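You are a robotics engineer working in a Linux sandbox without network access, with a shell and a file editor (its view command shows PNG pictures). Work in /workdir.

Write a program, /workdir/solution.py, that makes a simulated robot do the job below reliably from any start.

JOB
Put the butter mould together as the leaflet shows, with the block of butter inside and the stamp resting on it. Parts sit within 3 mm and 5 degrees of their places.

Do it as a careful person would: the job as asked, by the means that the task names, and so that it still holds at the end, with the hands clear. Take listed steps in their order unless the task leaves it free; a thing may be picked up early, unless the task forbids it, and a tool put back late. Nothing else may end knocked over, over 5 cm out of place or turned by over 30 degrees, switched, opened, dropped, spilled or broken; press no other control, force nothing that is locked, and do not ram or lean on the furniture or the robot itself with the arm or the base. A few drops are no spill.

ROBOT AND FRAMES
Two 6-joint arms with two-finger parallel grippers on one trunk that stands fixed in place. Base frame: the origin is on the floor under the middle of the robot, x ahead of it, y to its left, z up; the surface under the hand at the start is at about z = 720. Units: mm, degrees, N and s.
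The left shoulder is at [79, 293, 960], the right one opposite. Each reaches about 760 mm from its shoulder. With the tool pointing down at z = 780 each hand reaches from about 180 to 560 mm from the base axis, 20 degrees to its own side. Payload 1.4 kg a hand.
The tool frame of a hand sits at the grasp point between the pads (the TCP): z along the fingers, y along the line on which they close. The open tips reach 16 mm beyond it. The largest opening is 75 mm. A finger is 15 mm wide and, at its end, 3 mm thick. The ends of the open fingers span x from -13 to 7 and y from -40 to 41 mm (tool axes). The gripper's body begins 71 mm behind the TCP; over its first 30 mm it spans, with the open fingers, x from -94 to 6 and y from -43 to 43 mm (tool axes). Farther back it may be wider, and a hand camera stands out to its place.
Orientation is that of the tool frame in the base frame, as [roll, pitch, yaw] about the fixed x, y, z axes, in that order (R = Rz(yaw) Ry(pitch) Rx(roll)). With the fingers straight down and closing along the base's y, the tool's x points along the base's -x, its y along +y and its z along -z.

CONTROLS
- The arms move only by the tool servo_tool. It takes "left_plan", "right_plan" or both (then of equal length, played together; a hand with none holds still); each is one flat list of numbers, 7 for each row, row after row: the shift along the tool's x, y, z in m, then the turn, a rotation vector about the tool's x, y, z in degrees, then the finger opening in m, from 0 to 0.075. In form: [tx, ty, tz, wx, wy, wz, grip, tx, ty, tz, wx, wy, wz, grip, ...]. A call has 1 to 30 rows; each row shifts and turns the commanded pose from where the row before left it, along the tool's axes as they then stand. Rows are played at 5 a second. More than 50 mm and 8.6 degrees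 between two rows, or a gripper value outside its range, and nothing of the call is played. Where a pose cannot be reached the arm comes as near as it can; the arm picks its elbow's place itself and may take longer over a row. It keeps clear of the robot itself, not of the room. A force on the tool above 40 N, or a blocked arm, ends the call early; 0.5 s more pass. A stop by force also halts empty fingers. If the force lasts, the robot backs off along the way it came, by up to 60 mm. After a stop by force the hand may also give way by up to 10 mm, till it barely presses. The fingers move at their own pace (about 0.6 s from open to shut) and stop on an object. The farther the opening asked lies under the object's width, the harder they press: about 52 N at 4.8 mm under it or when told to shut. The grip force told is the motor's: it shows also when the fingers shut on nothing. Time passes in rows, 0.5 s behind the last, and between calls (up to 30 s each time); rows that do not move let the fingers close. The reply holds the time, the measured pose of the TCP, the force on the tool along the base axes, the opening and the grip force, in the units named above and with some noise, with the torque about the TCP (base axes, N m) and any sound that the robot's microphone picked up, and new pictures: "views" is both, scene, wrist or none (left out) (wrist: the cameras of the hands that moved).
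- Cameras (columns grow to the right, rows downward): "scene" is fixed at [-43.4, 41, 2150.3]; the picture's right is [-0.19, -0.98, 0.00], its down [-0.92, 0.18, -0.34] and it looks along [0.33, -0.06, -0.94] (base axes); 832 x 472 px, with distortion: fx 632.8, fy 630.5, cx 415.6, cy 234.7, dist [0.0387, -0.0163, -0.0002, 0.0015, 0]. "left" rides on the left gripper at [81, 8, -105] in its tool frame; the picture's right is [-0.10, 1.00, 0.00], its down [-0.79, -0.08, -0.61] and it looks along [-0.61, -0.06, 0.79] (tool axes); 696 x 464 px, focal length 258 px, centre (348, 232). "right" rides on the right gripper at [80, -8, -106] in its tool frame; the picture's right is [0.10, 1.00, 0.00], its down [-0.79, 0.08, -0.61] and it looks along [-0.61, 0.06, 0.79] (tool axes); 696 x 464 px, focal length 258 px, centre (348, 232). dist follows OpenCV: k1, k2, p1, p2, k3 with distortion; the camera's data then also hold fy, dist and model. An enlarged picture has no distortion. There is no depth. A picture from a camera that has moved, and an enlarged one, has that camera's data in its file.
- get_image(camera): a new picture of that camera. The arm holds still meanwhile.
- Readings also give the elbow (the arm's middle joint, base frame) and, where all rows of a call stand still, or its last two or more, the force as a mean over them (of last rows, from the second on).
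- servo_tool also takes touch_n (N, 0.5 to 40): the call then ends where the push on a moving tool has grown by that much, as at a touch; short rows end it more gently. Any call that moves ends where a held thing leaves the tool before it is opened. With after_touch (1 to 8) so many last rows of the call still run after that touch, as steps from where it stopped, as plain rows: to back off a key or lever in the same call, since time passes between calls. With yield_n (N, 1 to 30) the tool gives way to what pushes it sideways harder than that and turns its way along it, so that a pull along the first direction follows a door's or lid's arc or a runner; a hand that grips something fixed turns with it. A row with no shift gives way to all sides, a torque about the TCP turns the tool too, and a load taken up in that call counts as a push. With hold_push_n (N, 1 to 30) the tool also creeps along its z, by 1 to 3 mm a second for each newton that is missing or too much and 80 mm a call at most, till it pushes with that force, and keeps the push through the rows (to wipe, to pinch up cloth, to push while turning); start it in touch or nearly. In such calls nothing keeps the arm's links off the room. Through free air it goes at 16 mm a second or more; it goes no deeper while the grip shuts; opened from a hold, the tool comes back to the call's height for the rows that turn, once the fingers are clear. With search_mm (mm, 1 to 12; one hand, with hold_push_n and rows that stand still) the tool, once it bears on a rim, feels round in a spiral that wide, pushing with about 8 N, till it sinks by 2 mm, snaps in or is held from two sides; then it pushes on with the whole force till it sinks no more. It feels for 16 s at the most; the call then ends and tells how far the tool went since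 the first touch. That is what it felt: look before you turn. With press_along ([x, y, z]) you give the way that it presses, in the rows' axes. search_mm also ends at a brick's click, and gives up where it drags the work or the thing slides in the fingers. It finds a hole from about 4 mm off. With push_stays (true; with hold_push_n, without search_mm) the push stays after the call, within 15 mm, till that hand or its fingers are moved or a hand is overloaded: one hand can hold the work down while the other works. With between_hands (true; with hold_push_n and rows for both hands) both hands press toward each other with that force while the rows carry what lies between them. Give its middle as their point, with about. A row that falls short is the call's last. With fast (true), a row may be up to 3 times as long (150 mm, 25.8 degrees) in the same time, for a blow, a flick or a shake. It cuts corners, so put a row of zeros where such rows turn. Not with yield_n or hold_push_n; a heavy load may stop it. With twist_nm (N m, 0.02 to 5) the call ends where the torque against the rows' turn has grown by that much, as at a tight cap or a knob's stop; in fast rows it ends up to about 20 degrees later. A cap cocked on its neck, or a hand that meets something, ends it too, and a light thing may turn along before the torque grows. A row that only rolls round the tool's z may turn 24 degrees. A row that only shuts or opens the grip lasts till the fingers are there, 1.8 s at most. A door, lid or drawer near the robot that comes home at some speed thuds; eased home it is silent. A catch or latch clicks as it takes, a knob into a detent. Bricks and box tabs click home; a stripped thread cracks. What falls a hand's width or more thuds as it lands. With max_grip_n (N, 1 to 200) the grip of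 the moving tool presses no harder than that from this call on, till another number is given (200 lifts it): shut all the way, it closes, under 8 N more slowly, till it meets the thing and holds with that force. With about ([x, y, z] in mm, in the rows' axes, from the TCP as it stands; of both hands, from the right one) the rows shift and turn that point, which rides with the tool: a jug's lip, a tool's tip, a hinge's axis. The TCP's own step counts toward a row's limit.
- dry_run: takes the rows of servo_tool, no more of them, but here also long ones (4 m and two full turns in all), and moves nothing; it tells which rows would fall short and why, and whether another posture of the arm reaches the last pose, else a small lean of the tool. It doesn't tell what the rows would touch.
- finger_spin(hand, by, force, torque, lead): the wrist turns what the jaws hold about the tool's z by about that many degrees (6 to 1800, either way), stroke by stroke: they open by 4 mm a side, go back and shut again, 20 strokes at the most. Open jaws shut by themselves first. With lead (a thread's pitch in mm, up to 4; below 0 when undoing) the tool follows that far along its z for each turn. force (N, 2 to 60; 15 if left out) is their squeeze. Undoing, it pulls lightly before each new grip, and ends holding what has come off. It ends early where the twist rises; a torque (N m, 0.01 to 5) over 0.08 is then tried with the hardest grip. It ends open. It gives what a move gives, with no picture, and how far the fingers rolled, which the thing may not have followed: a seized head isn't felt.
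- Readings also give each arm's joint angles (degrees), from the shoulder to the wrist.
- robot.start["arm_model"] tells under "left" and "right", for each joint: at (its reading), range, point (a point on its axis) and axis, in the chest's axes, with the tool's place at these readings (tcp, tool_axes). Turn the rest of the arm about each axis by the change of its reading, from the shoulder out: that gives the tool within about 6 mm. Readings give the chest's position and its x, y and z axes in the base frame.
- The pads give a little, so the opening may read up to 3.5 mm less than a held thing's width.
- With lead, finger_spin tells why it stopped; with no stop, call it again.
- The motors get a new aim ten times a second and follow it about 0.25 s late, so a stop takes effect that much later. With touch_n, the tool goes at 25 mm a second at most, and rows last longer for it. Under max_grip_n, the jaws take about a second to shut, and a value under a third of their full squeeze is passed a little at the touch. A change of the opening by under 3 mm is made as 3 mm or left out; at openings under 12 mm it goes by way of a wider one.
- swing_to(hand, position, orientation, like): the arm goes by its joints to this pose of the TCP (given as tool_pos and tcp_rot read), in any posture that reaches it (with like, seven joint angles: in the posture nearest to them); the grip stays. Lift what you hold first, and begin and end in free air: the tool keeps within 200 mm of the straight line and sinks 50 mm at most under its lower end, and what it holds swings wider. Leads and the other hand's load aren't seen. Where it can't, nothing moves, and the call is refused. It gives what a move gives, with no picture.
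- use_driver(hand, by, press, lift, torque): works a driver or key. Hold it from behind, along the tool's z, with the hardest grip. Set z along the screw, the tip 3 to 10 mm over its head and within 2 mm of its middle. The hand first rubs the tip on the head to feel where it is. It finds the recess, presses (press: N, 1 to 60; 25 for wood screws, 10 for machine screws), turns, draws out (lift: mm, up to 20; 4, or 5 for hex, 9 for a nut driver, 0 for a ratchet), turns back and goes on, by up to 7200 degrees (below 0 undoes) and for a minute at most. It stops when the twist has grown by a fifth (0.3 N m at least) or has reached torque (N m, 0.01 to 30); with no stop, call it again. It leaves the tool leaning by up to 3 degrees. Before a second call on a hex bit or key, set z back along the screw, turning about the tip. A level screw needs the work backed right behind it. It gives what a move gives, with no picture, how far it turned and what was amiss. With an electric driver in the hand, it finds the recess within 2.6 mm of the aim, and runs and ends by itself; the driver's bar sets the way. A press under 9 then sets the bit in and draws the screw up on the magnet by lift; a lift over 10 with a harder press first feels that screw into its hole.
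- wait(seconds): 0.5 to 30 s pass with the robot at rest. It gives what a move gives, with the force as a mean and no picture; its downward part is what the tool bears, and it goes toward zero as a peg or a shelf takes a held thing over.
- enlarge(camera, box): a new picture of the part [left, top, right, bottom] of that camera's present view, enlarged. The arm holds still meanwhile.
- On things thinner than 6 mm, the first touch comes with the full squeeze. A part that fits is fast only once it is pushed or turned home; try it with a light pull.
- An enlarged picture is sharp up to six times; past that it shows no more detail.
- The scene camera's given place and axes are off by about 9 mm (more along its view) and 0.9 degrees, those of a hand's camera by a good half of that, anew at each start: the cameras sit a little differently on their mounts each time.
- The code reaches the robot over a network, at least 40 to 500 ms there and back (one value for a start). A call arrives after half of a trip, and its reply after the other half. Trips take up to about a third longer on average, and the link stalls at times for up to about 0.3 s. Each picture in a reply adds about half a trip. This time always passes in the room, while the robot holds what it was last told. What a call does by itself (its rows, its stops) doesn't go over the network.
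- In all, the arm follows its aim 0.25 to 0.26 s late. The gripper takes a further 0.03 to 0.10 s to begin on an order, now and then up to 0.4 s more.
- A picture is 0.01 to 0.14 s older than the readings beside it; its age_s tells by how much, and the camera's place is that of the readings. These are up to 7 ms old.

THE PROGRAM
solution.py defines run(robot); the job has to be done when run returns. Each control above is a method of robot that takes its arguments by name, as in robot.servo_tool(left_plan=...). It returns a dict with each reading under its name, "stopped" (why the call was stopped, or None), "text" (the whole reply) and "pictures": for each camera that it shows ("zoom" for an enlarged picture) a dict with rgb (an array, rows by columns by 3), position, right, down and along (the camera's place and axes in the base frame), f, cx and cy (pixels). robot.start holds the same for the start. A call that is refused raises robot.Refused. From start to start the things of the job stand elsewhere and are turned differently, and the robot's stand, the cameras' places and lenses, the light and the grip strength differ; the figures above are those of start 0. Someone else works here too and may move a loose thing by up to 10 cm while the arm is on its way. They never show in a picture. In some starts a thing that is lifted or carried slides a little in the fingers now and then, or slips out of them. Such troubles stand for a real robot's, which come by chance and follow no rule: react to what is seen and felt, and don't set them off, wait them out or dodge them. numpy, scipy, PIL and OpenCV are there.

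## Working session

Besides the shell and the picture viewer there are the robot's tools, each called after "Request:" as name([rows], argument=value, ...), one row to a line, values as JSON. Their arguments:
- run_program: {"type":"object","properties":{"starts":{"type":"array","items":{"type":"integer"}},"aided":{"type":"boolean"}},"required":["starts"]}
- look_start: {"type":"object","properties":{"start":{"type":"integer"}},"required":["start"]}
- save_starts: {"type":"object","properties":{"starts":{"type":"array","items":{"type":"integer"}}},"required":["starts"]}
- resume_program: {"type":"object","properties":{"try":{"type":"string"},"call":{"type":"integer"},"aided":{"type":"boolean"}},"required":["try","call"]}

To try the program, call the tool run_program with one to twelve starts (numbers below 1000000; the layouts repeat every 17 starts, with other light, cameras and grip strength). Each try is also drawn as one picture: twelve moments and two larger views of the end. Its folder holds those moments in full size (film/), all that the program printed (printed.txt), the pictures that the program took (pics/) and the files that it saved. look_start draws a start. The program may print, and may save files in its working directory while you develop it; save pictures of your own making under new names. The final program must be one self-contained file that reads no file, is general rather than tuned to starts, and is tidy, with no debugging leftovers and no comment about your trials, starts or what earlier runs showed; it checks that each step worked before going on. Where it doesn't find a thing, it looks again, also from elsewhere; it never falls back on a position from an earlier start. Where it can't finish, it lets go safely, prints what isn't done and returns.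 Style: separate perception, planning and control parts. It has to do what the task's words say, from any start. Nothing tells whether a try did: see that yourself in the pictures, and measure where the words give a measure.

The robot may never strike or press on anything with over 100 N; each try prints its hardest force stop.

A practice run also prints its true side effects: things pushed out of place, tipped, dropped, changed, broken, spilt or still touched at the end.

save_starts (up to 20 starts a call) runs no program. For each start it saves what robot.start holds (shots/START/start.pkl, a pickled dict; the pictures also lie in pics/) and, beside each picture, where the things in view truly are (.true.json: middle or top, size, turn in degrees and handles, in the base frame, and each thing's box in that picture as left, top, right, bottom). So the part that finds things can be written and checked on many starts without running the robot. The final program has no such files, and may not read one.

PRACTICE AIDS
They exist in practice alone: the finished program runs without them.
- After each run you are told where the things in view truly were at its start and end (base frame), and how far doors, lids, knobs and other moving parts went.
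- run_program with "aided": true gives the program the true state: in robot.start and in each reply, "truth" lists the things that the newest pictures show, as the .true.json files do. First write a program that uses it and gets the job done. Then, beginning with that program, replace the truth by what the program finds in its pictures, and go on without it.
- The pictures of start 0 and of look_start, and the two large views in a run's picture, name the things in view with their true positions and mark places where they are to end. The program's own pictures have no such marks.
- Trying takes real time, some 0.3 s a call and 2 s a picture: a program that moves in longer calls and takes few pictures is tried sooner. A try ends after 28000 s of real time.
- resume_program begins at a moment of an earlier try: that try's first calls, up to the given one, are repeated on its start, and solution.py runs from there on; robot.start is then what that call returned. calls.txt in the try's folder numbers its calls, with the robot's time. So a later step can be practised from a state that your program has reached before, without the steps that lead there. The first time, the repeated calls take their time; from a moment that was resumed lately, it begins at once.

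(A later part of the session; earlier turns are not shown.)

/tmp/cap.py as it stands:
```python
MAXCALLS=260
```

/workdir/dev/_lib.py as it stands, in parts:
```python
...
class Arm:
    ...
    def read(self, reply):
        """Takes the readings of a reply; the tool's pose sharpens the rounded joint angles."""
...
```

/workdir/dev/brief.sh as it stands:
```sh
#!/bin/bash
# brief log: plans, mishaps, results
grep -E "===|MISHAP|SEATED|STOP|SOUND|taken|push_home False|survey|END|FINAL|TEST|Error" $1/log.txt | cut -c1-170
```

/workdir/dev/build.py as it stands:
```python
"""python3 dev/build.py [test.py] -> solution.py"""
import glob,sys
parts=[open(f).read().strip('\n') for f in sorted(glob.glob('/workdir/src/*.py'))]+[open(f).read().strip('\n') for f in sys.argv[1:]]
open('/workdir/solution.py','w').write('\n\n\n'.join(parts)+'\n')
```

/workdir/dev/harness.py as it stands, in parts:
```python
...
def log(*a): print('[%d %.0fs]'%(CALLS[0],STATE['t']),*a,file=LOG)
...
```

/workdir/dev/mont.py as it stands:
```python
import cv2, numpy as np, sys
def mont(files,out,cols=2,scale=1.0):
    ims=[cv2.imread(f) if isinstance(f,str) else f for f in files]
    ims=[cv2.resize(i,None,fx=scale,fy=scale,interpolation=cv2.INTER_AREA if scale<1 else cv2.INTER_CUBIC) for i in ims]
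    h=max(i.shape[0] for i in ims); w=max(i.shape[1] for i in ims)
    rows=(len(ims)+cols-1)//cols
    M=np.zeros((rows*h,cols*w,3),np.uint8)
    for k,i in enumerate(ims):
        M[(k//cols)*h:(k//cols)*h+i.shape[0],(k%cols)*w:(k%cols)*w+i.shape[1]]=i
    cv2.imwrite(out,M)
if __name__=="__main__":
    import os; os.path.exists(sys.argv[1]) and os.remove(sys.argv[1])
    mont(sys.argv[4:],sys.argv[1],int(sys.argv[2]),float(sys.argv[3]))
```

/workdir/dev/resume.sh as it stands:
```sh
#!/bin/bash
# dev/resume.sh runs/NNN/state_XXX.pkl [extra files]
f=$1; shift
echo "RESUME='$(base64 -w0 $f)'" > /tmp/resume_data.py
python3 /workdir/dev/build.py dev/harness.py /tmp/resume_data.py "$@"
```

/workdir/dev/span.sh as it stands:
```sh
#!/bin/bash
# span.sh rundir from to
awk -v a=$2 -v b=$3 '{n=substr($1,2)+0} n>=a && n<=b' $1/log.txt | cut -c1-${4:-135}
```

```bash
cd /workdir && sh dev/brief.sh runs/042_start48; grep " find " runs/042_start48/log.txt
```

```text
[129 255s]  survey 105 lost []
[129 255s] === PLAN side board left cost 21.9 [ -54.8   15.6   83.7  -40.4 -138.7  -37.4] SHOVE [672.2 206.7] [51.7  0. ] y
[134 278s] MISHAP the side board lies otherwise than thought in _advance
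[135 283s] === PLAN side board left cost 19.3 [-97.8 -14.7  14.5   4.  134.5 -40.3] SHOVE [634.4  53. ] [126.5   0. ] y
[159 335s]  survey 140 lost []
[159 335s] === PLAN side board right cost 21.7 [ -43.3   15.2   92.  -120.7   10.2   62.6] SHOVE [606.9 118.8] [78.2  0. ] y
[162 360s] MISHAP the side board lies otherwise than thought in _advance
[163 363s] === PLAN side board right cost 19.6 [ 24.8 -16.9  80.9 129.5 -47.9  70.1] SHOVE [598.8 118.9] [83.9  0. ] y
[188 420s]  survey 174 lost []
[188 420s] === PLAN side board left cost 2.8 [  84.2  -12.7   27.   -37.9  104.1 -104.1] TABLE [390.8  43.6] [322.4  92.7] y THEN side board right cost 0.6 [-24.9   0.   
[200 452s]  taken, width 53.0 N 60.1 in hand [-0.   1.6 -0.5 -0.3 -0.5 -0.1]
[201 455s] STOP servo_tool stopped in row 5 (left hand): the held thing left the tool; the commanded pose is now the measured one []
[201 455s] MISHAP the side board left the fingers in travel
[211 467s]  survey 208 lost []
[211 467s] === PLAN side board right cost 13.5 [  54.2  -12.7   35.   -37.9  104.1 -104.1] TABLE [443.5  19.2] [216.6 139.9] x
[232 517s]  taken, width 69.1 N 60.1 in hand [ 0.7  1.9 -0.5  0.3 -0.7 -0.4]
[239 532s] === PLAN side board left cost 5.8 [ 1.6  0.  61.5  0.  40.   0. ] SEAT [ 0.  33.5]
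[253 559s]  taken, width 11.3 N 60.6 in hand [ 0.1  0.5 -0.1  0.6 -0.3 -0.2]
[260 580s] FINAL S[  0.3 -32.7 767. ]180 S[ -4.8  42.7 796. ]0 E[127. 177. 758.]215 E[176.4 211.  758. ]215 H[-179.4 -177.3  728. ]113 Bu[ -3.  122.3 743. ]-1 St[-407.3 -
[260 580s] END real 616 s cpu 69 s
[129 255s]  find side board True [698.9 162.4 725.9] 46 tilt 90 (4,-3,-0)
[159 335s]  find side board True [657.8  59.4 725.9] 54 tilt 90 (4,-2,-0)
[188 420s]  find side board True [633.4 123.5 725.9] -145 tilt 90 (3,-1,-0)
[211 467s]  find side board True [622.1 116.9 726. ] -144 tilt 90 (4,-2,-0)
```

```bash
cd /workdir && cat src/35_detect.py; grep -h grooves runs/039_start1{03,07,08}/log.txt | head -60
```

```text
class ColourMaps:
    """How well each pixel of a view fits each material, from 0 to 1."""

    TO_FEATURES = np.array([[0.2, 0.25, 0.05], [1, -1, 0], [0, 0.8, -0.8]], np.float32).T
    ANY_COLOUR = 4e-4

    def __init__(self, view, solids):
        self.view = view
        gain = np.float32(TABLE_COLOUR / self._table_colour(solids))
        features = (view.image * gain) @ self.TO_FEATURES
        self.fits = np.array([self._likelihood(features, material, 255 * gain) for material in MATERIALS])
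        rivals = [self.fits[1:].max(axis=0)] + [self.fits[0]] * (len(MATERIALS) - 1)
        maps = [fit / (fit + rival + self.ANY_COLOUR) for fit, rival in zip(self.fits, rivals)]
        self.plain = self.maps = np.pad(maps, ((0, 0), (1, 1), (1, 1)), constant_values=0.3)

    def _table_colour(self, solids):
        points = np.array(list(itertools.product(range(300, 650, 8), range(-450, 350, 8), [TABLE + 1])))
        pixels = self.view.project(points)
        bare = self.view.shows(pixels) & ~hidden(points, self.view.pose[:3, 3], solids)
        return np.median(self.view.colours(pixels[bare][None])[0], axis=0) if bare.sum() > 50 else np.array(TABLE_COLOUR)

    def _likelihood(self, features, material, brightest):
        shades, nearest = np.minimum(np.float32(material.shades), brightest) @ self.TO_FEATURES, np.float32(np.inf)
        for light, dark in zip(shades, shades[1:]):
            offset, step = features - light, dark - light
            offset -= np.clip(offset @ step / (step @ step + 1), 0, 1)[..., None] * step
            nearest = np.minimum(nearest, np.einsum("...i,...i", offset, offset))
        return (1 + nearest / (8 * material.scatter ** 2)) ** -5 / material.scatter ** 2

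    def discount(self, solids):
        """Lets the pixels that known solids cover count for less."""
        covered = np.zeros(self.plain.shape[1:], np.uint8)
        for frame, boxes in solids:
            for corners in apply(inverse(self.view.pose) @ frame, box_corners(boxes)):
                if corners[:, 2].min() > 20:
                    cv2.fillConvexPoly(covered, cv2.convexHull(np.int32(self.view.pixels(corners) + 1.5)), 1)
        self.maps = self.plain * np.float32(1 - 0.5 * covered)
        self.maps[0, covered > 0] = 0.6

    def cells(self, places, points):
        pixels = self.view.pixels(apply(inverse(self.view.pose) @ places, points))
        return tuple(np.moveaxis(np.clip(pixels + 1.5, 0, self.view.size + 1).astype(np.int32), -1, 0)[::-1])


class Template:
    """Groups of points of one material each: in some things that stand together (kind, pose), and round them.

    Round them the table should show, and their own material should not.
    """

    def __init__(self, members, rng):
        def within(boxes, count):
            picks = np.array(boxes)[rng.integers(len(boxes), size=count)]
            return rng.uniform(picks[:, 0], picks[:, 1])

        groups, eyes = [], apply(turn("z", np.arange(0, 360, 45)), [(600, 0, 1000)])[:, 0]
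        for kind, place in members:
            shape, others = kind.shape, [(frame, one.shape.solid) for one, frame in members if frame is not place]
            inset = (shape.points - 4 * (shape.face_a + shape.face_b))[shape.convex]
            points = rng.permutation(apply(place, np.vstack([rng.choice(inset, 135), within(shape.boxes, 75)])))
            points = points[np.mean([hidden(points, eye, others) for eye in eyes], axis=0) < 0.3]
            if len(points) > 50:
                groups.append((kind.material, points[:70]))
            if kind.marks:
                groups.append((kind.marks[0], apply(place, within(kind.marks[1], 30))))
        corners = np.vstack([apply(place, kind.shape.corners) for kind, place in members])
        ground = within([(corners.min(axis=0) - 18, corners.max(axis=0) + 18)], 3000) * (1, 1, 0)
        gaps = np.min([box_distance(kind.shape.boxes, apply(inverse(place), ground)) for kind, place in members], axis=0)
        ring = ground[(gaps > 7) & (gaps < 16)]
        groups += [(TABLE_TOP, ring[:40]), (groups[0][0], ring[40:80])]
        self.points = np.vstack([points for _, points in groups])
        self.materials = np.array([MATERIALS.index(material) for material, points in groups for _ in points])
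        self.groups = np.repeat(np.eye(len(groups)), [len(points) for _, points in groups], axis=0)
        self.weights = np.r_[np.full(len(groups) - 2, 0.65 / (len(groups) - 2)), 0.12, 0.23]
        self.inside, self.unwanted = ~self.groups[:, -2:].any(axis=1), self.groups[:, -1]

    def _score(self, values, picks):
        """The groups' mean fits, multiplied so that each of them has to be there."""
        groups, values = self.groups[picks], np.abs(self.unwanted[picks] - values)
        return np.exp(np.log((values @ groups + 0.6) / (groups.sum(axis=0) + 1)) @ self.weights)

    def likely_places(self, colours, rng):
        """Where on the table the things may be: pairs of a score and a pose."""
        def scores(guesses, picks=slice(None)):
            places = shift(guesses[..., 0], guesses[..., 1], TABLE) @ turn("z", guesses[..., 2])
            return self._score(colours.maps[(self.materials[picks], *colours.cells(places, self.points[picks]))], picks)

        grid = np.stack(np.meshgrid(np.arange(100, 1000, 12.0), np.arange(-800, 700, 12.0), 0), axis=-1).reshape(-1, 3)
        grid[:, 2] = rng.uniform(0, 360, len(grid))
        grid = grid[np.argsort(-scores(grid, self.inside))[:1200], None] + np.outer(np.arange(0, 360, 15), (0, 0, 1))
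        grid, seeds = grid.reshape(-1, 3), np.zeros((0, 3))
        for guess in grid[np.argsort(-scores(grid, slice(None, None, 2)))[:3000]]:
            if len(seeds) < 24 and (np.abs((guess - seeds + 180) % 360 - 180) > (30, 30, 25)).any(axis=1).all():
                seeds = np.vstack([seeds, guess])
        for step in (10, 8, 6, 4, 3, 2):
            guesses = seeds[:, None] + step * np.vstack([np.zeros(3), rng.normal(size=(60, 3))])
            seeds = guesses[np.arange(len(seeds)), scores(guesses).argmax(axis=1)]
        return [(score, shift(x, y, TABLE) @ turn("z", yaw)) for score, (x, y, yaw) in zip(scores(seeds), seeds)]

    def match(self, colours, place, own, others):
        """The score at one place, from the points that no solid hides; None if most are out of sight."""
        view, points = colours.view, apply(place, self.points) + (0, 0, 1)
        seen = view.shows(view.project(points)) & ~hidden(points, view.pose[:3, 3], others)
        if seen[self.inside].mean() < 0.5:
            return None
        for frame, boxes in own:
            seen &= (box_distance(boxes, apply(inverse(frame), points)) < 2) | ~hidden(points, view.pose[:3, 3], [(frame, boxes)])
        return self._score(colours.plain[(self.materials[seen], *colours.cells(place, self.points[seen]))], seen)


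class Silhouette:
    """How much of its own colour a part would cover in a picture, where no known thing accounts for that colour."""

    FAR = 4000.0

    def __init__(self, colours, layers):
        """The layers are what is known to be in the picture: pairs of some solids and their material."""
        self.colours, view = colours, colours.view
        pixels = np.dstack(np.meshgrid(*(np.arange(0.5, size, 2) for size in view.size)))
        far = apply(view.pose, self.FAR * np.insert((pixels - view.centre) / view.focal, 2, 1, axis=2)).reshape(-1, 3)
        shares = np.reshape([free_sight(far, view.pose[:3, 3], solids) for solids, _ in layers], (-1, *pixels.shape[:2]))
        whole = np.ix_(np.arange(view.size[1]) // 2, np.arange(view.size[0]) // 2)
        expected = np.array([MATERIALS.index(material) for _, material in layers])[shares.argmin(axis=0)[whole]]
        rival = np.take_along_axis(colours.fits, expected[None], 0) + colours.fits[0] + colours.ANY_COLOUR
        table = cv2.erode(np.uint8(colours.plain[0] > 0.7), np.ones((5, 5)))
        if table.any():
            cv2.fillConvexPoly(table, cv2.convexHull(cv2.findNonZero(table)), 1)
        self.votes = np.minimum(np.pad((colours.fits - rival) / (colours.fits + rival), ((0, 0), (1, 1), (1, 1))), table)
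        self.depth = np.pad(self.FAR * shares.min(axis=0)[whole], 1)

    def evidence(self, places, points, materials):
        """From 1 where the picture shows a point's material to -1 where it doesn't; 0 where the point is hidden."""
        cells = self.colours.cells(places, points)
        depths = apply(inverse(self.colours.view.pose) @ places, points)[..., 2]
        return self.votes[(materials, *cells)] * (depths < self.depth[cells] + 4)

    def score(self, places, points, normals, materials):
        """The evidence of the surface that faces the camera, by its area in the picture."""
        eyes = (inverse(places) @ self.colours.view.pose)[..., :3, 3]
        areas = np.maximum(eyes / np.linalg.norm(eyes, axis=-1, keepdims=True) @ normals.T, 0)
        return 4 * (areas * self.evidence(places, points, materials)).mean(axis=-1)


def tumbled_places(kind, silhouettes, origin, reach, rng):
    """The poses of all sorts in which a part may lie, the likeliest first; each with the picture that shows it best.

    It has probably not got farther from `origin` than `reach` mm.
    """
    points, normals = kind.shape.surface(240, rng)
    materials = np.full(len(points), MATERIALS.index(kind.material))
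    if kind.marks:
        materials[box_distance(kind.shape.boxes, points) > 0.5] = MATERIALS.index(kind.marks[0])
    points = points - kind.shape.middle

    def oddness(spots):
        return 3e-4 * spots[..., 2] + 0.1 * (np.linalg.norm((spots - origin)[..., :2], axis=-1) / reach) ** 4

    def scores(places, count=None):
        surface = points[:count], normals[:count], materials[:count]
        return np.array([silhouette.score(places, *surface) for silhouette in silhouettes]) - oddness(places[..., :3, 3])

    spots = np.mgrid[150:900:8, -700:600:8, TABLE + 6:TABLE + 130:12].reshape(3, -1).T
    evidence = sum(one.evidence(np.eye(4), spots, MATERIALS.index(kind.material)) - oddness(spots) for one in silhouettes)
    spots = spots[np.argsort(-evidence)[(1500 * rng.random(16000) ** 2).astype(int)]]
    places = pose(Rotation.random(len(spots), rng).as_matrix(), spots) @ shift(*-rng.choice(points, len(spots)).T)
    places = places[np.argsort(-scores(places, 80).sum(axis=0))[:160]]
    for step in (12, 10, 8, 7, 6, 5, 4, 3, 2, 1.5):
        twists = step * np.vstack([np.zeros(6), rng.normal(size=(50, 6)) * rng.random((50, 1))])
        guesses = places[:, None] @ [from_twist(twist * (1, 1, 1, 2.5, 1.5, 1.5)) for twist in twists]
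        totals = scores(guesses).sum(axis=0)
        best = np.argsort(-totals.max(axis=1))[:int(0.85 * len(places))]
        places = guesses[best, totals.argmax(axis=1)[best]]
    return [(silhouettes[best].colours, place @ shift(*-kind.shape.middle))
            for best, place in zip(scores(places).argmax(axis=0), places)]


def distinct(candidates, shape):
    """Leaves out the pairs of a picture and a pose that are much like an earlier one."""
    kept = []
    for source, place in candidates:
        gaps = (np.linalg.norm(apply(place, shape.corners)[:, None] - apply(earlier, shape.corners), axis=2)
                for picture, earlier in kept if picture is source)
        if all(gap.min(axis=1).max() > 15 for gap in gaps):
            kept.append((source, place))
    return kept
[22 34s]      grooves l 2 0.0 -11.8
[22 34s]      grooves l 3 0.0 -16.9
[26 42s]      grooves l 2 11.8 +11.8
[26 42s]      grooves l 3 16.9 +16.9
[28 45s]      grooves l 2 23.6 +11.3
[28 45s]      grooves l 3 33.7 +18.9
[31 51s]      grooves l 2 35.0 +8.4
[31 51s]      grooves l 3 52.6 +11.9
[64 116s]      grooves l 3 64.5 +11.6
[66 119s]      grooves l 3 76.1 +11.8
[69 125s]      grooves l 3 87.9 +11.0
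[23 26s]      grooves l 2 0.0 -11.6
[23 26s]      grooves l 3 0.0 -14.7
[27 33s]      grooves l 2 11.6 +11.7
[27 33s]      grooves l 3 14.7 +12.8
[29 35s]      grooves l 2 23.3 +11.0
[29 35s]      grooves l 3 27.5 +16.7
[32 40s]      grooves l 2 34.3 +9.5
[32 40s]      grooves l 3 44.2 +11.0
[57 82s]      grooves l 3 55.1 +11.3
[59 84s]      grooves l 3 66.4 +11.2
[62 88s]      grooves l 3 77.6 +10.5
[22 29s]      grooves l 2 0.0 -11.8
[22 29s]      grooves l 3 0.0 -17.6
[27 44s]      grooves l 2 11.8 +11.7
[27 44s]      grooves l 3 17.6 +16.8
[29 46s]      grooves l 2 23.6 +10.8
[29 46s]      grooves l 3 34.5 +16.5
[40 70s]      grooves l 2 34.4 +4.3
[40 70s]      grooves l 3 51.0 +10.5
[48 84s]      grooves l 2 38.7 +4.4
[48 84s]      grooves l 3 61.5 +10.9
[73 140s]      grooves l 3 72.3 +10.7
[75 142s]      grooves l 3 83.0 +10.7
[82 156s]      grooves l 3 93.7 +10.8
[90 175s]      grooves l 3 104.5 +10.8
[93 180s]      grooves l 3 115.3 +11.6
[95 183s]      grooves l 3 126.9 +11.5
[98 188s]      grooves l 3 138.4 +10.4
```

```bash
cd /workdir && printf 'MAXCALLS=220\n' > /tmp/cap.py; sh dev/resume.sh runs/038_start52/state_082.pkl /tmp/cap.py
```

```text
(no output)
```

Request:
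resume_program(try="038_start52", call=82, aided=true)

```text
start 52: the program ran to its end; ended at 376 s after 138 calls; force stops 0; side effects: bm end1 is still touched; picture: runs/043_start52/film.png
truly, at the start (base frame, mm): butter mould base middle [340.0, 32.0, 731.0], turned -87.0 degrees; grooved side board middle [612.0, 238.0, 763.0], turned -113.0 degrees; dark end board middle [392.0, 238.0, 758.0], turned -106.0 degrees; grooved side board middle [539.0, 269.0, 763.0], turned -113.0 degrees; dark end board middle [409.0, 296.0, 758.0], turned -106.0 degrees; mould hoop middle [683.0, -251.0, 728.0], turned -101.0 degrees; block of cold butter middle [550.0, -99.0, 753.0], turned 169.0 degrees; butter stamp middle [563.0, -417.0, 749.0], turned -105.0 degrees; short board rack middle [400.0, 267.0, 732.0], turned -16.0 degrees; long board rack middle [576.0, 254.0, 732.0], turned -113.0 degrees; butter slab middle [505.0, -96.0, 725.0], turned -104.0 degrees
truly, at the end (base frame, mm): butter mould base middle [339.0, 32.0, 731.0], turned -86.0 degrees; grooved side board middle [372.0, 35.0, 767.0], turned -86.0 degrees; dark end board middle [392.0, 238.0, 758.0], turned -106.0 degrees; grooved side board middle [306.0, 31.0, 767.0], turned 94.0 degrees; dark end board middle [336.0, 85.0, 772.0], turned -86.0 degrees; mould hoop middle [683.0, -251.0, 728.0], turned -101.0 degrees; block of cold butter middle [550.0, -99.0, 753.0], turned 169.0 degrees; butter stamp middle [563.0, -417.0, 749.0], turned -105.0 degrees; short board rack middle [400.0, 267.0, 732.0], turned -16.0 degrees; butter slab middle [505.0, -96.0, 725.0], turned -104.0 degrees; long board rack middle [580.0, 248.0, 732.0], turned -114.0 degrees
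ENOUGH
```

```bash
cd /workdir && sh dev/brief.sh runs/043_start52; grep " find " runs/043_start52/log.txt
```

```text
[88 0s]  survey 77 lost []
[88 0s] === PLAN side board left cost 16.4 [-103.5    8.8   30.7   -1.2   68.   118. ] SHOVE [552.9 108.5] [137.9   0. ] y
[108 162s]  survey 122 lost ['side board']
[115 177s]  survey 140 lost []
[115 177s] === PLAN side board right cost 2.9 [ 54.2  12.7  35.   37.9 104.1 104.1] TABLE [396.3 -51.2] [291.9  21.7] y THEN side board left cost 1.1 [-40.9   0.   59.6  
[128 220s]  taken, width 69.1 N 50.7 in hand [-0.9  0.4 -0.6  0.7 -0.8 -0.3]
[154 271s]  taken, width 11.5 N 50.8 in hand [-3.  -0.3  1.7 -0.3  0.4 -0. ]
[177 310s]  SEATED side board
[177 310s] === PLAN end board left cost 0.0 [-3.  0. 52.  0.  0.  0.] SEAT [52.  0.]
[189 328s]  taken, width 9.0 N 50.9 in hand [ 0.1 -0.2 -1.9 -0.   0.4 -0.2]
[220 376s] FINAL S[ -0.7  33.1 767. ]0 S[ -1.3 -33.  767. ]180 E[-201.8   67.2  758. ]-20 E[-53.1   0.7 772. ]0 H[306.3 323.4 728. ]-15 Bu[145.4 201.3 753. ]255 St[463.5 
[220 376s] END real 632 s cpu 55 s
[88 0s]  find side board True [606.3 235.6 733.5] -114 tilt 71 (5,-4,-0)
[102 162s]  find long rack False   
[108 162s]  find side board False   
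[112 177s]  find long rack False   
[115 177s]  find side board True [558.9 124.  731. ] -114 tilt 73 (6,-4,0)
```

```bash
cd /workdir && sh dev/span.sh runs/043_start52 100 115 | cut -c1-160 | grep -v grooves; python3 dev/mont.py /tmp/m.png 3 0.7 runs/043_start52/ov_{96,97,98,120,121,122}.jpg runs/043_start52/ov_09[678].jpg 2>&1 | tail -1
```

```text
[102 162s]    look 81 s B=0.90 LR=0.87 S=0.93 SR=0.98 E=0.99 E=1.00 H=0.93 Lf=1.00 Bu=1.00 St=0.75 Sl=0.91 B(4,-3,0) Sl(4,-4,-0)
[102 162s]    look 82 l B=0.77 LR=0.87 S=0.96 SR=0.92 E=0.93 E=0.93 H=0.73 Lf=0.83 Bu=0.94 St=0.95 Sl=0.96 B(4,-3,0) Sl(4,-4,-0)
[102 162s]    look 83 r B=0.86 LR=0.91 S=0.98 SR=0.97 E=0.85 E=0.97 H=1.00 Lf=1.00 Bu=0.94 St=0.86 Sl=0.75 B(4,-3,0) Sl(4,-4,-0)
[102 162s]  find long rack False   
[105 162s]    look 84 s S=0.45 S(13,3,-15)
[105 162s]    look 85 l S=0.29 S(13,3,-15)
[105 162s]    look 86 r S=0.43 S(13,3,-15)
[105 162s]    look 87 s S=0.73 S(6,-2,-15)
[105 162s]    look 88 l S=0.33 S(6,-2,-15)
[105 162s]    look 89 r S=0.55 S(7,-2,-15)
[105 162s]    look 90 s S=0.44 S(13,3,-15)
[105 162s]    look 91 l S=0.37 S(13,3,-15)
[105 162s]    look 92 r S=0.50 S(10,5,-13)
[105 162s]    look 93 s S=0.51 S(5,-4,-15)
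[105 162s]    look 94 l S=0.21 S(5,-4,-15)
[105 162s]    look 95 r S=0.51 S(6,-4,-15)
[105 162s]    look 96 s S=0.64 S(10,5,-14)
[105 162s]    look 97 l S=0.33 S(10,5,-14)
[105 162s]    look 98 r S=0.63 S(10,4,-13)
[105 162s]    look 99 s S=0.66 S(6,-1,-15)
[105 162s]    look 100 l S=0.29 S(6,-1,-15)
[105 162s]    look 101 r S=0.57 S(7,-2,-15)
[105 162s]    look 102 s S=0.44 S(13,3,-15)
[105 162s]    look 103 l S=0.35 S(13,3,-15)
[105 162s]    look 104 r S=0.57 S(10,4,-16)
[105 162s]    look 105 s S=0.51 S(5,-4,-15)
[105 162s]    look 106 l S=0.23 S(5,-4,-15)
[105 162s]    look 107 r S=0.42 S(5,-4,-15)
[108 162s]    look 108 s S=0.48 S(3,-14,4)
[108 162s]    look 109 l S=0.14 S(3,-14,4)
[108 162s]    look 110 r S=0.53 S(3,-14,4)
[108 162s]    look 111 s S=0.40 S(3,-14,4)
[108 162s]    look 112 l S=0.18 S(3,-14,4)
[108 162s]    look 113 r S=0.44 S(3,-14,4)
[108 162s]    look 114 s S=0.44 S(3,-14,4)
[108 162s]    look 115 l S=0.24 S(3,-14,4)
[108 162s]    look 116 r S=0.51 S(2,-13,4)
[108 162s]    look 117 s S=0.36 S(3,-14,4)
[108 162s]    look 118 l S=0.18 S(3,-14,4)
[108 162s]    look 119 r S=0.47 S(3,-14,4)
[108 162s]  find side board False   
[108 162s]      ratings Ts73 Ts72 Ts72 Ts69 Ts71 Ts72 Ts70 Ts69
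[108 162s]  survey 122 lost ['side board']
[112 177s]    look 123 s B=0.89 LR=0.86 S=0.94 SR=0.96 E=0.99 E=1.00 H=0.93 Lf=0.98 Bu=1.00 St=0.75 Sl=0.89 B(4,-3,0) Sl(4,-4,-0)
[112 177s]    look 124 l B=0.85 LR=0.76 S=0.75 SR=0.87 E=0.93 E=0.95 H=0.92 Lf=- Bu=1.00 St=0.89 Sl=0.81 B(5,-3,0) Sl(5,-4,-0)
[112 177s]    look 125 r B=0.86 LR=0.91 S=0.98 SR=0.98 E=0.86 E=1.00 H=1.00 Lf=1.00 Bu=0.94 St=0.84 Sl=0.75 B(5,-3,0) Sl(5,-4,-0)
[112 177s]  find long rack False   
[115 177s]    look 126 s S=0.36 S(1,-13,6)
[115 177s]    look 127 l S=0.15 S(1,-13,6)
[115 177s]    look 128 r S=0.46 S(1,-13,6)
[115 177s]    look 129 s S=0.58 S(1,-14,6)
[115 177s]    look 130 l S=0.15 S(1,-14,6)
[115 177s]    look 131 r S=0.69 S(1,-14,4)
[115 177s]    look 132 s S=0.47 S(1,-13,6)
[115 177s]    look 133 l S=0.20 S(1,-13,6)
[115 177s]    look 134 r S=0.48 S(1,-13,6)
[115 177s]    look 135 s S=0.81 S(5,-7,3)
[115 177s]    look 136 l S=0.83 S(6,-5,1)
[115 177s]    look 137 r S=0.99 S(6,-4,0)
[115 177s]  find side board True [558.9 124.  731. ] -114 tilt 73 (6,-4,0)
[115 177s]      ratings Ts65 Ts66 Ts64
[115 177s]  survey 140 lost []
[115 177s] === PLAN side board right cost 2.9 [ 54.2  12.7  35.   37.9 104.1 104.1] TABLE [396.3 -51.2] [291.9  21.7] y THEN side board
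```

```bash
cd /workdir && python3 dev/mont.py /tmp/m.png 3 0.7 runs/043_start52/ov_{087,088,089,120,121,122,135,136,137}.jpg; cat dev/t_find.py dev/t_find2.py; ls runs/*/find_*.pkl | wc -l; cat src/30_fit.py
```

```text
"""t_find.py find_NNN.pkl ...: replays a search offline."""
import sys,os; sys.path.insert(0,'/workdir/dev'); os.chdir('/workdir')
files=[os.path.abspath(f) for f in sys.argv[1:]]
import glob
src='\n\n'.join(open(f).read() for f in sorted(glob.glob('/workdir/src/*.py'))+['dev/harness.py'])
os.makedirs('/tmp/off',exist_ok=True); os.chdir('/tmp/off'); exec(compile(src,'all','exec'))
from mont import mont
tiles=[]
def tile(w,view,th,text):
    im=np.clip(view.image,0,255).astype(np.uint8)[...,::-1]; c=view.project(apply(th.pose,th.shape.middle)); r=max(30,130*view.focal[0]/apply(inverse(view.pose)@th.pose,th.shape.middle)[2]); k=130/r
    im=cv2.warpAffine(im,np.array([[k,0,130-k*c[0]],[0,k,130-k*c[1]]]),(260,260),flags=cv2.INTER_CUBIC)
    for u in EdgeSamples(w.belief,view,[th],w.occluders(view.camera)).pixel: cv2.circle(im,tuple(np.int32(((u-c)*k+130)*16)),10,(255,255,0),-1,cv2.LINE_AA,4)
    cv2.putText(im,text,(4,14),0,0.45,(255,255,255),1); return im
for f in files:
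    w,th,views,STATE['truth']=loads(open(f,'rb').read()); t=time.time()
    pics=[ColourMaps(v,w.occluders(v.camera)) for v in views]; prior=w.belief.save(); T=[]; STATE['trials']=[]
    for source,place,fr in w._candidates(th,pics):
        r=w._try_place(th,source,place,fr,pics); T.append((r,STATE['trials'][-1]+truth_error(w,th),w.belief.save())); w.belief.restore(prior)
    T.sort(key=lambda t:-t[0]); name=f.split('start')[-1].replace('/find','').replace('.pkl','')
    print(name,th.name,' '.join(t[1] for t in T[:4]),'%.0fs'%(time.time()-t),flush=True)
    if T: w.belief.restore(T[0][2]); tiles+=[tile(w,v,th,name+' '+T[0][1]) for v in views]
mont(tiles,'/tmp/m.jpg',6)
"""t_find2.py reach find_NNN.pkl ...: rank of the first right candidate."""
import sys,os; sys.path.insert(0,'/workdir/dev'); os.chdir('/workdir')
files=[os.path.abspath(f) for f in sys.argv[2:]]
import glob
src='\n\n'.join(open(f).read() for f in sorted(glob.glob('/workdir/src/*.py'))+['dev/harness.py'])
os.makedirs('/tmp/off',exist_ok=True); os.chdir('/tmp/off'); exec(compile(src,'all','exec'))
good=0; out=[]; rng=np.random.default_rng(1)
for f in files:
    w,th,views,STATE['truth']=loads(open(f,'rb').read()); t=time.time()
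    T=[t for t in STATE['truth'] if t['name']==NAMES[th.name]]
    o=[apply(x.pose,x.shape.middle) for x in w.all(th.kind) if x is not th and not x.root.lost]
    tr=np.array(max(T,key=lambda t:min([np.linalg.norm(c-t['centre']) for c in o],default=0))['centre'])
    th.trail=tr+rng.normal(size=3)*70,float(sys.argv[1])
    pics=[ColourMaps(v,w.occluders(v.camera)) for v in views]; prior=w.belief.save(); T=[]; STATE['trials']=[]
    for source,place,fr in w._candidates(th,pics):
        r=w._try_place(th,source,place,fr,pics); T.append((r,np.linalg.norm(apply(th.pose,th.shape.middle)-tr))); w.belief.restore(prior)
        if r>0.82: break
    T.sort(key=lambda t:-t[0]); ok=any(r>0.5 and e<16 for r,e in T[:2]); good+=ok
    out.append('%s%s %s %.0f/%.0f'%('' if ok else '!!',f.split('start')[-1].replace('/find','').replace('.pkl',''),SHORT[th.name],100*T[0][0],T[0][1]))
print(sys.argv[1],good,len(files),' | '.join(o for o in out if o[0]=='!'))
119
# ----------------------------------------------------------------------------
# Perception
# ----------------------------------------------------------------------------

class Link:
    """An uncertain transform. Chains of links place the cameras and the parts."""

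    def __init__(self, value):
        self.value, self.slots = value, None

    def matrix(self):
        return self.value

    def basis(self):
        """The twist, in the link's own frame, for a unit change of each parameter."""
        return np.eye(6)

    def moved(self, value, change):
        return value @ from_twist(change)


def chain_pose(chain):
    return functools.reduce(np.matmul, (link.matrix() for link in chain))


class Belief:
    """The joint uncertainty of all links (an error-state Kalman filter)."""

    def __init__(self):
        self.links, self.covariance = [], np.zeros((0, 0))

    def add(self, link, spread):
        link.slots = slice(6 * len(self.links), 6 * len(self.links) + 6)
        self.links.append(link)
        self.covariance = np.pad(self.covariance, (0, 6))
        self.loosen(link, spread)
        return link

    def loosen(self, link, spread, axes=np.eye(4)):
        root = adjoint(axes) * np.asarray(spread, float)
        self.covariance[link.slots, link.slots] += root @ root.T

    def reset(self, link, value):
        link.value = value
        self.covariance[link.slots, :] = self.covariance[:, link.slots] = 0

    def attach(self, link, change):
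        """Moves a link's end by an exact transform."""
        carry = np.eye(len(self.covariance))
        carry[link.slots, link.slots] = adjoint(inverse(change))
        link.value, self.covariance = link.value @ change, carry @ self.covariance @ carry.T

    def save(self):
        return [link.value for link in self.links], self.covariance.copy()

    def restore(self, saved, change=None):
        self.covariance = saved[1].copy()
        for link, value in zip(self.links, saved[0]):
            link.value = value if change is None else link.moved(value, change[link.slots])

    def jacobian(self, chain):
        """How the end of a chain twists (robot's frame) with every parameter."""
        result, frame = np.zeros((6, len(self.covariance))), np.eye(4)
        for link in chain:
            frame = frame @ link.matrix()
            result[:, link.slots] += adjoint(frame) @ link.basis()
        return result

    def spread(self, chain, other):
        """The standard deviations of one chain's end against another's, in its own frame."""
        relative = adjoint(inverse(chain_pose(chain))) @ (self.jacobian(chain) - self.jacobian(other))
        return np.sqrt(np.diag(relative @ self.covariance @ relative.T))

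    def sighted(self, chain, camera, spread):
        """Notes that a chain's end lies within `spread` mm of the camera's sight line to where it is believed to be."""
        origin = chain_pose(chain)[:3, 3]
        ray = origin - chain_pose(camera)[:3, 3]
        relative = adjoint(shift(*-origin))[:3] @ (self.jacobian(chain) - self.jacobian(camera))
        rows = (np.eye(3) - np.outer(ray, ray) / (ray @ ray)) @ relative
        shared = rows @ self.covariance
        self.covariance = self.covariance - shared.T @ np.linalg.solve(shared @ rows.T + spread ** 2 * np.eye(3), shared)


class Body:
    """A shape at the end of a chain of links."""

    def __init__(self, name, shape, link):
        self.name, self.shape, self.link, self.parent = name, shape, link, None

    @property
    def chain(self):
        return (self.parent.chain if self.parent else []) + [self.link]

    @property
    def pose(self):
        return chain_pose(self.chain)


class View:
    """An undistorted picture, taken by the camera at the end of a chain."""

    def __init__(self, camera, picture, chain):
        self.camera, self.chain, rgb = camera, chain, np.ascontiguousarray(picture["rgb"])
        self.focal = np.array([picture["f"], picture.get("fy", picture["f"])], float)
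        self.centre = np.array([picture["cx"], picture["cy"]], float) - 0.5
        if np.any(picture.get("dist", 0)):
            matrix = np.vstack([np.c_[np.diag(self.focal), self.centre], (0, 0, 1)])
            rgb = cv2.undistort(rgb, matrix, np.array(picture["dist"], float))
        self.size = np.array(rgb.shape[1::-1])
        self.image = cv2.GaussianBlur(rgb.astype(np.float32), (0, 0), 0.7)

    @property
    def pose(self):
        return chain_pose(self.chain)

    def pixels(self, in_camera):
        return in_camera[..., :2] / np.maximum(in_camera[..., 2:], 1) * self.focal + self.centre

    def project(self, points):
        return self.pixels(apply(inverse(self.pose), points))

    def shows(self, pixels, margin=0):
        return ((pixels >= margin) & (pixels <= self.size - 1 - margin)).all(axis=-1)

    def colours(self, pixels):
        pixels = pixels.astype(np.float32)
        return cv2.remap(self.image, pixels[..., 0], pixels[..., 1], cv2.INTER_LINEAR, borderMode=cv2.BORDER_REPLICATE)


def free_sight(points, eye, solids):
    """What share of the way to each point lies in front of all solids. A solid is a pose and its boxes."""
    shares = np.ones(len(points))
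    for frame, boxes in solids:
        local = inverse(frame)
        ends, start = apply(local, points), apply(local, eye)
        hull = np.array([[boxes[:, 0].min(axis=0), boxes[:, 1].max(axis=0)]])
        suspects = np.flatnonzero(first_hits(hull, start, ends) < shares)
        if len(suspects):
            shares[suspects] = np.minimum(shares[suspects], first_hits(boxes, start, ends[suspects]))
    return shares


def hidden(points, eye, solids):
    return free_sight(points, eye, solids) < 1


class EdgeSamples:
    """The visible edge points of some bodies, and how they move across their edges in a picture."""

    def __init__(self, belief, view, bodies, solids):
        camera, camera_jacobian = view.pose, belief.jacobian(view.chain)
        parts = [self._of_body(view, camera, body, solids, belief.jacobian(body.chain) - camera_jacobian)
                 for body in bodies]
        self.owner = np.concatenate([np.full(len(part[0]), i) for i, part in enumerate(parts)])
        self.pixel, self.normal, self.jacobian, self.outline, self.noise = map(np.concatenate, zip(*parts))

    @staticmethod
    def _of_body(view, camera, body, solids, twist_jacobian):
        shape, frame, eye = body.shape, body.pose, camera[:3, 3]
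        to_camera = inverse(camera) @ frame
        index, points, outline = shape.edges_from(apply(inverse(frame), eye))
        outward = (shape.face_a + shape.face_b)[index]
        keep = view.shows(view.pixels(apply(to_camera, points)), 3) & (outline | (shape.radius == 0))
        keep[keep] = ~hidden(apply(frame, (shape.points[index] + 0.05 * outward)[keep]), eye, solids)
        index, points, outline, outward = index[keep], points[keep], outline[keep], outward[keep]
        seen = apply(to_camera, points)
        pixel = view.pixels(seen)
        tangent = view.pixels(apply(to_camera, points + 0.1 * shape.along[index])) - pixel
        normal = tangent[:, ::-1] * (1, -1) / (np.linalg.norm(tangent, axis=1, keepdims=True) + 1e-9)
        beside = view.pixels(apply(to_camera, points + 0.1 * outward)) - pixel
        normal *= np.where((beside * normal).sum(1) < 0, -1, 1)[:, None]
        slope = normal * view.focal / seen[:, 2:]
        gradient = np.c_[slope, -(slope * seen[:, :2]).sum(1) / seen[:, 2]]
        by_twist = np.c_[gradient, np.radians(np.cross(seen, gradient))]
        # The samples of one edge share its error, so each counts for less the more there are.
        shared = 0.15 ** 2 + ((0.08 + 0.1 * shape.radius) * view.focal[0] / seen[:, 2]) ** 2
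        noise = 0.4 ** 2 + shared * np.bincount(shape.edge[index], minlength=1)[shape.edge[index]]
        return pixel, normal, by_twist @ adjoint(inverse(camera)) @ twist_jacobian, outline, noise

    def peaks(self, view, reach, step):
        """Strengths and exact offsets of the picture's edges on a line across each sample."""
        offsets = step * np.arange(-math.ceil(reach / step) - 2, math.ceil(reach / step) + 3)
        line = self.pixel[:, None] + offsets[None, :, None] * self.normal[:, None]
        tangent = self.normal[:, None, ::-1] * (1, -1)
        profile = sum(view.colours(line + t * tangent) for t in (-1.5, 0, 1.5)) / 3
        contrast = np.linalg.norm(profile[:, 2:] - profile[:, :-2], axis=2) / (2 * step)
        before, here, after = contrast[:, :-2], contrast[:, 1:-1], contrast[:, 2:]
        is_peak = (here > before) & (here >= after) & view.shows(line[:, 2:-2], 1)
        strength = is_peak * np.clip((here / (25 + profile[:, 2:-2].mean(axis=2)) - 0.015) / 0.06, 0, 1)
        exact = offsets[2:-2] + is_peak * step * 0.5 * (before - after) / np.minimum(before - 2 * here + after, -1e-9)
        return strength.astype(np.float32), exact.astype(np.float32)


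def search_edges(samples, view, root, rng):
    """Tries many shifts that the belief allows and lets each slide to the nearest edges; gives the best."""
    count, motion = len(samples.pixel), samples.jacobian @ root
    effects, modes = np.linalg.eigh(motion.T @ motion)
    rank = int(np.clip((effects > 0.09 * count).sum(), 1, 12))
    motion = (motion @ modes[:, -rank:]).astype(np.float32)
    typical = np.percentile(np.linalg.norm(motion, axis=1), 70)
    strength, exact = samples.peaks(view, np.clip(3 * typical + 4, 6, 150), 1.0)
    strength *= np.where(samples.outline, 1.0, 0.6)[:, None].astype(np.float32)
    middle, rows = strength.shape[1] // 2, np.arange(count)
    products = (motion[:, :, None] * motion[:, None, :]).reshape(count, -1)
    guesses = rng.normal(size=(int(np.clip(60 * typical, 40, 900)), rank)).astype(np.float32)
    guesses[0] = 0
    evidence = min(0.3, 60 / count)
    for width in np.geomspace(max(1.2, 0.3 * typical), 1.2, 5):
        kernel = np.exp(-0.5 * (np.arange(-math.ceil(3 * width), math.ceil(3 * width) + 1) / width) ** 2)[None]
        mass, moment = (cv2.filter2D(a, -1, kernel, borderType=cv2.BORDER_CONSTANT) for a in (strength, strength * exact))
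        target, trust = moment / np.maximum(mass, 1e-4), mass / (mass + 0.3)
        for _ in range(3):
            cells = np.clip(np.rint(guesses @ motion.T).astype(int) + middle, 0, 2 * middle)
            weights = trust[rows, cells] * (evidence / width ** 2)
            normal = (weights @ products).reshape(-1, rank, rank) + np.eye(rank)
            guesses = np.linalg.solve(normal, ((weights * target[rows, cells]) @ motion)[..., None])[..., 0].astype(np.float32)
        cells = np.clip(np.rint(guesses @ motion.T).astype(int) + middle, 0, 2 * middle)
        score = 2 * evidence * trust[rows, cells].sum(axis=1) - 0.5 * (guesses ** 2).sum(axis=1)
        guesses = guesses[np.argsort(-score)[:max(20, len(guesses) // 2)]]
    return modes[:, -rank:] @ guesses[0]


def fit_edges(belief, view, bodies, solids, rng):
    """Updates the belief so that the bodies' edges lie on the picture's.

    Returns, for each body, the share of its visible edges that the picture bears out, and their number of samples.
    """
    prior = belief.save()
    values, vectors = np.linalg.eigh(belief.covariance)
    root = vectors * np.sqrt(np.maximum(values, 0))
    change = np.zeros(len(root))
    for stage, reach in enumerate((None, 5, 3, 2, 1.5)):
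        samples = EdgeSamples(belief, view, bodies, solids())
        if len(samples.pixel) < 12:
            belief.restore(prior)
            return [(0.0, 0)] * len(bodies)
        if reach is None:
            change = search_edges(samples, view, root, rng)
        else:
            strength, exact = samples.peaks(view, reach, 0.5)
            best = (strength * np.exp(-0.5 * (exact / (0.6 * reach)) ** 2)).argmax(axis=1)
            strength, offset = (a[np.arange(len(best)), best] for a in (strength, exact))
            motion, step = samples.jacobian @ root, np.zeros(len(root))
            for _ in range(3):
                miss = offset - motion @ step
                weights = strength / samples.noise / (1 + (miss / (0.3 * reach)) ** 2) ** 2
                information = (motion.T * weights) @ motion + np.eye(len(root))
                step = np.linalg.solve(information, motion.T @ (weights * offset) - change)
            change = change + step
        belief.restore(prior, root @ change)
    belief.covariance = root @ np.linalg.solve(information, root.T)
    borne_out = (strength > 0.15) & (np.abs(offset - motion @ step) < 1.0)
    counts = np.where(samples.outline, 1.0, 0.3 + 0.7 * borne_out)
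    owned = [samples.owner == i for i in range(len(bodies))]
    return [(borne_out[own].sum() / max(counts[own].sum(), 1), int(own.sum())) for own in owned]


def groove_evidence(view, place, solids):
    """How strongly a view shows a side board's grooves on the face where its model has them; negative for the other.

    Each probe is a line of points across a groove's place, on a face or on the top edge, with plain wood at both ends.
    """
    spots = [(3.5, 70, 0, 1)] * 3 + [(6, z, 1, 0) for z in range(25, 70, 10)]
    probes = [([(x + step, sign * y, z) for step in (-9.5, -2.5, 0, 2.5, 9.5)], (0, sign * out, up), -sign)
              for x in (52, -52) for sign in (1, -1) for y, z, out, up in spots]
    eye, total = view.pose[:3, 3], 0.0
    for points, normal, vote in probes:
        points = apply(place, points)
        pixels, ray = view.project(points), eye - points[2]
        if (ray @ place[:3, :3] @ normal > 0.35 * np.linalg.norm(ray) and np.linalg.norm(pixels[0] - pixels[-1]) > 16
                and view.shows(pixels).all() and not hidden(points, eye, solids).any()):
            light = np.log(view.colours(pixels[None])[0].mean(axis=1) + 10)
            contrast = np.abs(light[1:-1, None] - light[[0, -1]]).min(axis=1).max()
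            total += vote * np.clip(contrast / 0.14 - 1, -1, 1)
    return total
```

View /tmp/m.png

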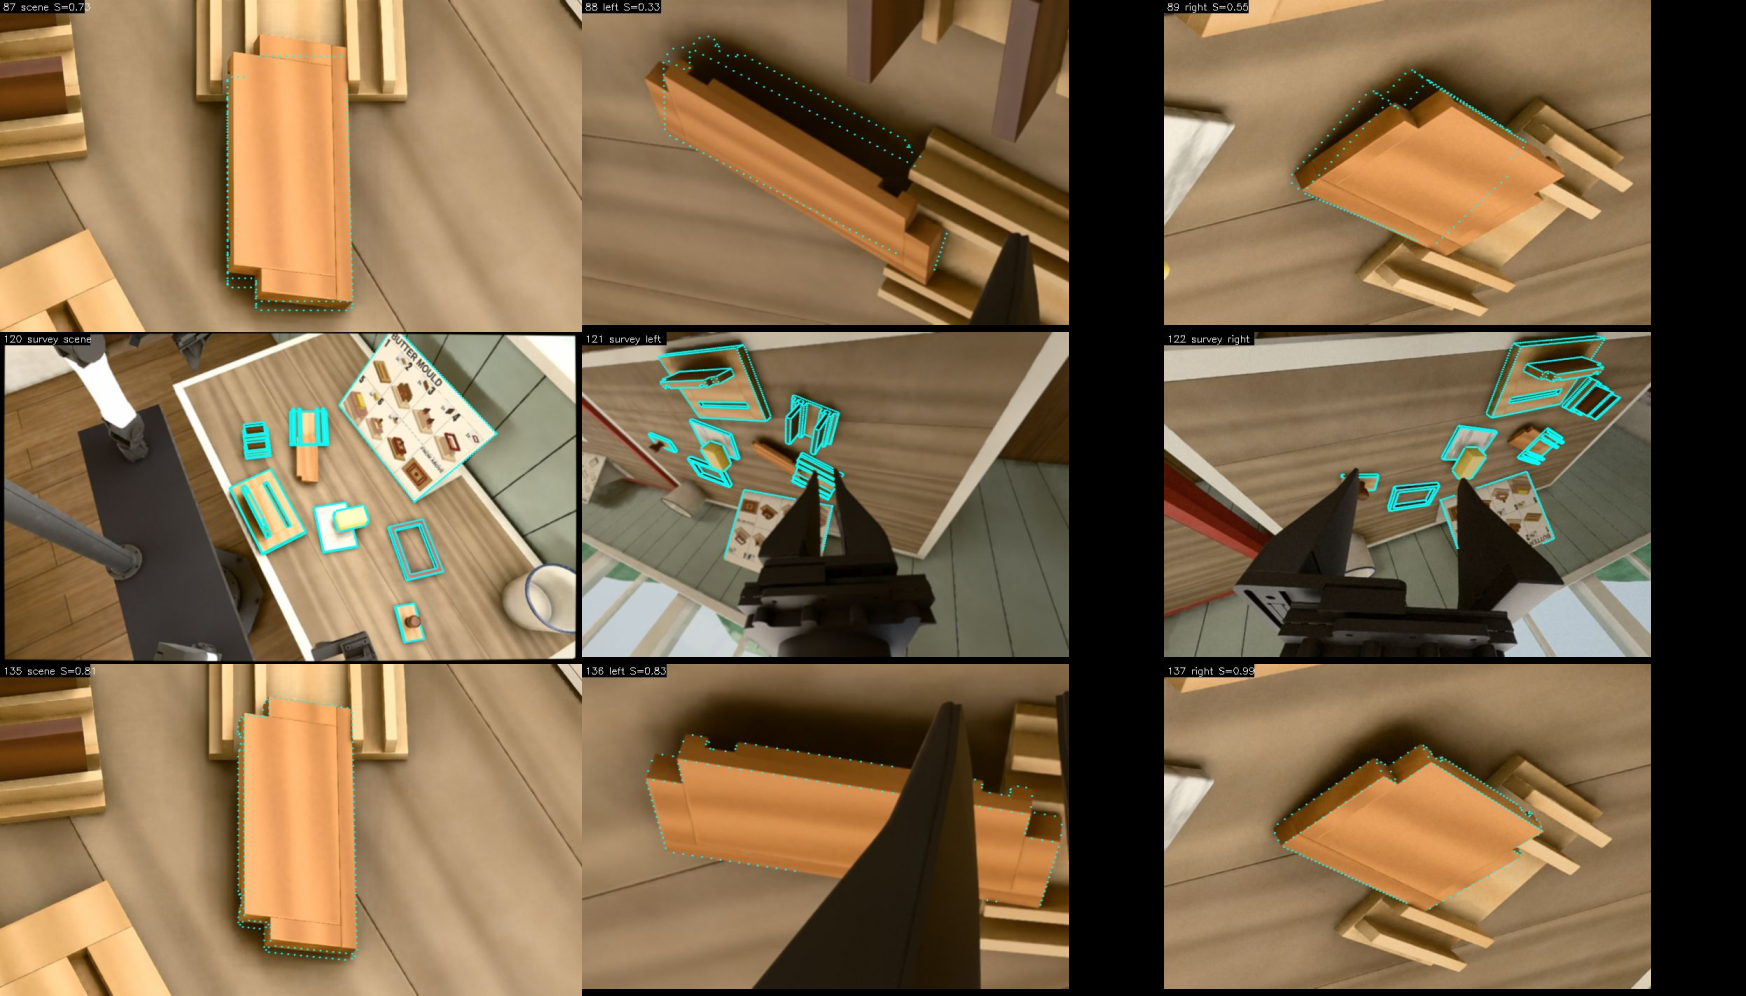

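```bash
cd /workdir && cat > dev/seated_stats.py <<'E'
import sys,re,collections,numpy as np
S=collections.defaultdict(list)
for d in sys.argv[1:]:
    L=open(d+'/log.txt').read().split('\n'); looks=[]
    for l in L:
        m=re.search(r'look (\d+) (\w) (B=.*?)( B\(|$)',l)
        if m: looks.append((m.group(1),[(k,None if v=='-' else float(v)) for k,v in re.findall(r'(\w+)=([\d.]+|-)',m.group(3))]))
        elif 'PLAN' in l or 'ONWARD' in l: cur=l.split(' ',4)[4][:4]
        elif ' REL ' in l and len(looks)>1:
            (n,a),(_,b)=looks[-2:]; looks=[]
            if len(a)!=len(b): continue
            for i,((k,x),(_,y)) in enumerate(list(zip(a,b))[1:-1]):
                v=[z for z in (x,y) if z is not None]
                if v: S[k,cur,len(v)].append((max(v),d[-3:],n))
for k in sorted(S):
    v=sorted(S[k]); print(k,len(v),'<.68: %d'%sum(x[0]<.68 for x in v),v[:4])
E
python3 dev/seated_stats.py runs/039_* runs/037_start4[5-7] runs/038_start50; echo; python3 dev/seated_stats.py runs/038_start41
```

```text
('Bu', 'stam', 1) 17 <.68: 0 [(0.97, '114', '139'), (0.97, 't46', '276'), (1.0, '105', '131'), (1.0, '105', '133')]
('Bu', 'stam', 2) 5 <.68: 0 [(1.0, '103', '146'), (1.0, '104', '153'), (1.0, '106', '150'), (1.0, '114', '141')]
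('E', 'butt', 1) 136 <.68: 5 [(0.59, '114', '129'), (0.63, '108', '126'), (0.65, '114', '123'), (0.65, '114', '131')]
('E', 'butt', 2) 84 <.68: 0 [(0.8, '109', '126'), (0.85, '110', '143'), (0.87, '106', '132'), (0.88, 't50', '273')]
('E', 'end ', 1) 31 <.68: 0 [(0.76, '115', '120'), (0.77, '111', '88'), (0.79, '113', '93'), (0.84, '111', '86')]
('E', 'end ', 2) 101 <.68: 0 [(0.81, 't45', '185'), (0.87, '114', '97'), (0.88, '114', '99'), (0.89, '114', '95')]
('E', 'hoop', 1) 41 <.68: 2 [(0.62, 't50', '255'), (0.63, '106', '103'), (0.73, '109', '106'), (0.73, '109', '108')]
('E', 'hoop', 2) 132 <.68: 0 [(0.72, 't50', '255'), (0.78, '106', '103'), (0.83, 't47', '201'), (0.84, '106', '101')]
('E', 'stam', 1) 50 <.68: 2 [(0.53, '114', '143'), (0.67, '103', '148'), (0.82, '104', '159'), (0.84, '114', '141')]
('E', 'stam', 2) 150 <.68: 0 [(0.7, '108', '148'), (0.78, '104', '159'), (0.81, '104', '157'), (0.84, '104', '153')]
('H', 'butt', 2) 118 <.68: 0 [(0.88, 't50', '277'), (0.89, 't50', '279'), (0.9, 't50', '275'), (0.93, '103', '121')]
('H', 'stam', 2) 107 <.68: 0 [(0.84, '104', '165'), (0.86, '104', '159'), (0.88, 't50', '289'), (0.89, '104', '163')]
('S', 'butt', 2) 236 <.68: 0 [(0.87, '111', '128'), (0.89, '111', '126'), (0.9, '105', '123'), (0.9, 't45', '235')]
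('S', 'end ', 1) 4 <.68: 0 [(0.95, '115', '137'), (1.0, '115', '122'), (1.0, '115', '124'), (1.0, '115', '139')]
('S', 'end ', 2) 584 <.68: 0 [(0.85, '108', '86'), (0.86, '109', '78'), (0.92, '107', '68'), (0.92, '107', '86')]
('S', 'hoop', 2) 174 <.68: 0 [(0.79, 't50', '255'), (0.92, 't45', '207'), (0.94, '108', '102'), (0.94, '109', '110')]
('S', 'side', 1) 2 <.68: 0 [(0.94, '108', '46'), (0.99, 't50', '109')]
('S', 'side', 2) 86 <.68: 0 [(0.91, '111', '48'), (0.92, '111', '54'), (0.93, '111', '46'), (0.93, '111', '50')]
('S', 'stam', 2) 214 <.68: 0 [(0.85, '103', '152'), (0.9, '111', '138'), (0.92, '104', '165'), (0.92, '113', '149')]

('E', 'end ', 1) 2 <.68: 2 [(0.37, 't41', '213'), (0.43, 't41', '211')]
('E', 'end ', 2) 7 <.68: 6 [(0.31, 't41', '209'), (0.37, 't41', '215'), (0.4, 't41', '205'), (0.5, 't41', '207')]
('S', 'end ', 1) 3 <.68: 2 [(0.24, 't41', '213'), (0.33, 't41', '211'), (0.98, 't41', '199')]
('S', 'end ', 2) 29 <.68: 7 [(0.37, 't41', '201'), (0.39, 't41', '215'), (0.45, 't41', '199'), (0.52, 't41', '207')]
('S', 'side', 2) 7 <.68: 0 [(0.97, 't41', '131'), (0.97, 't41', '133'), (0.98, 't41', '137'), (0.98, 't41', '139')]
```

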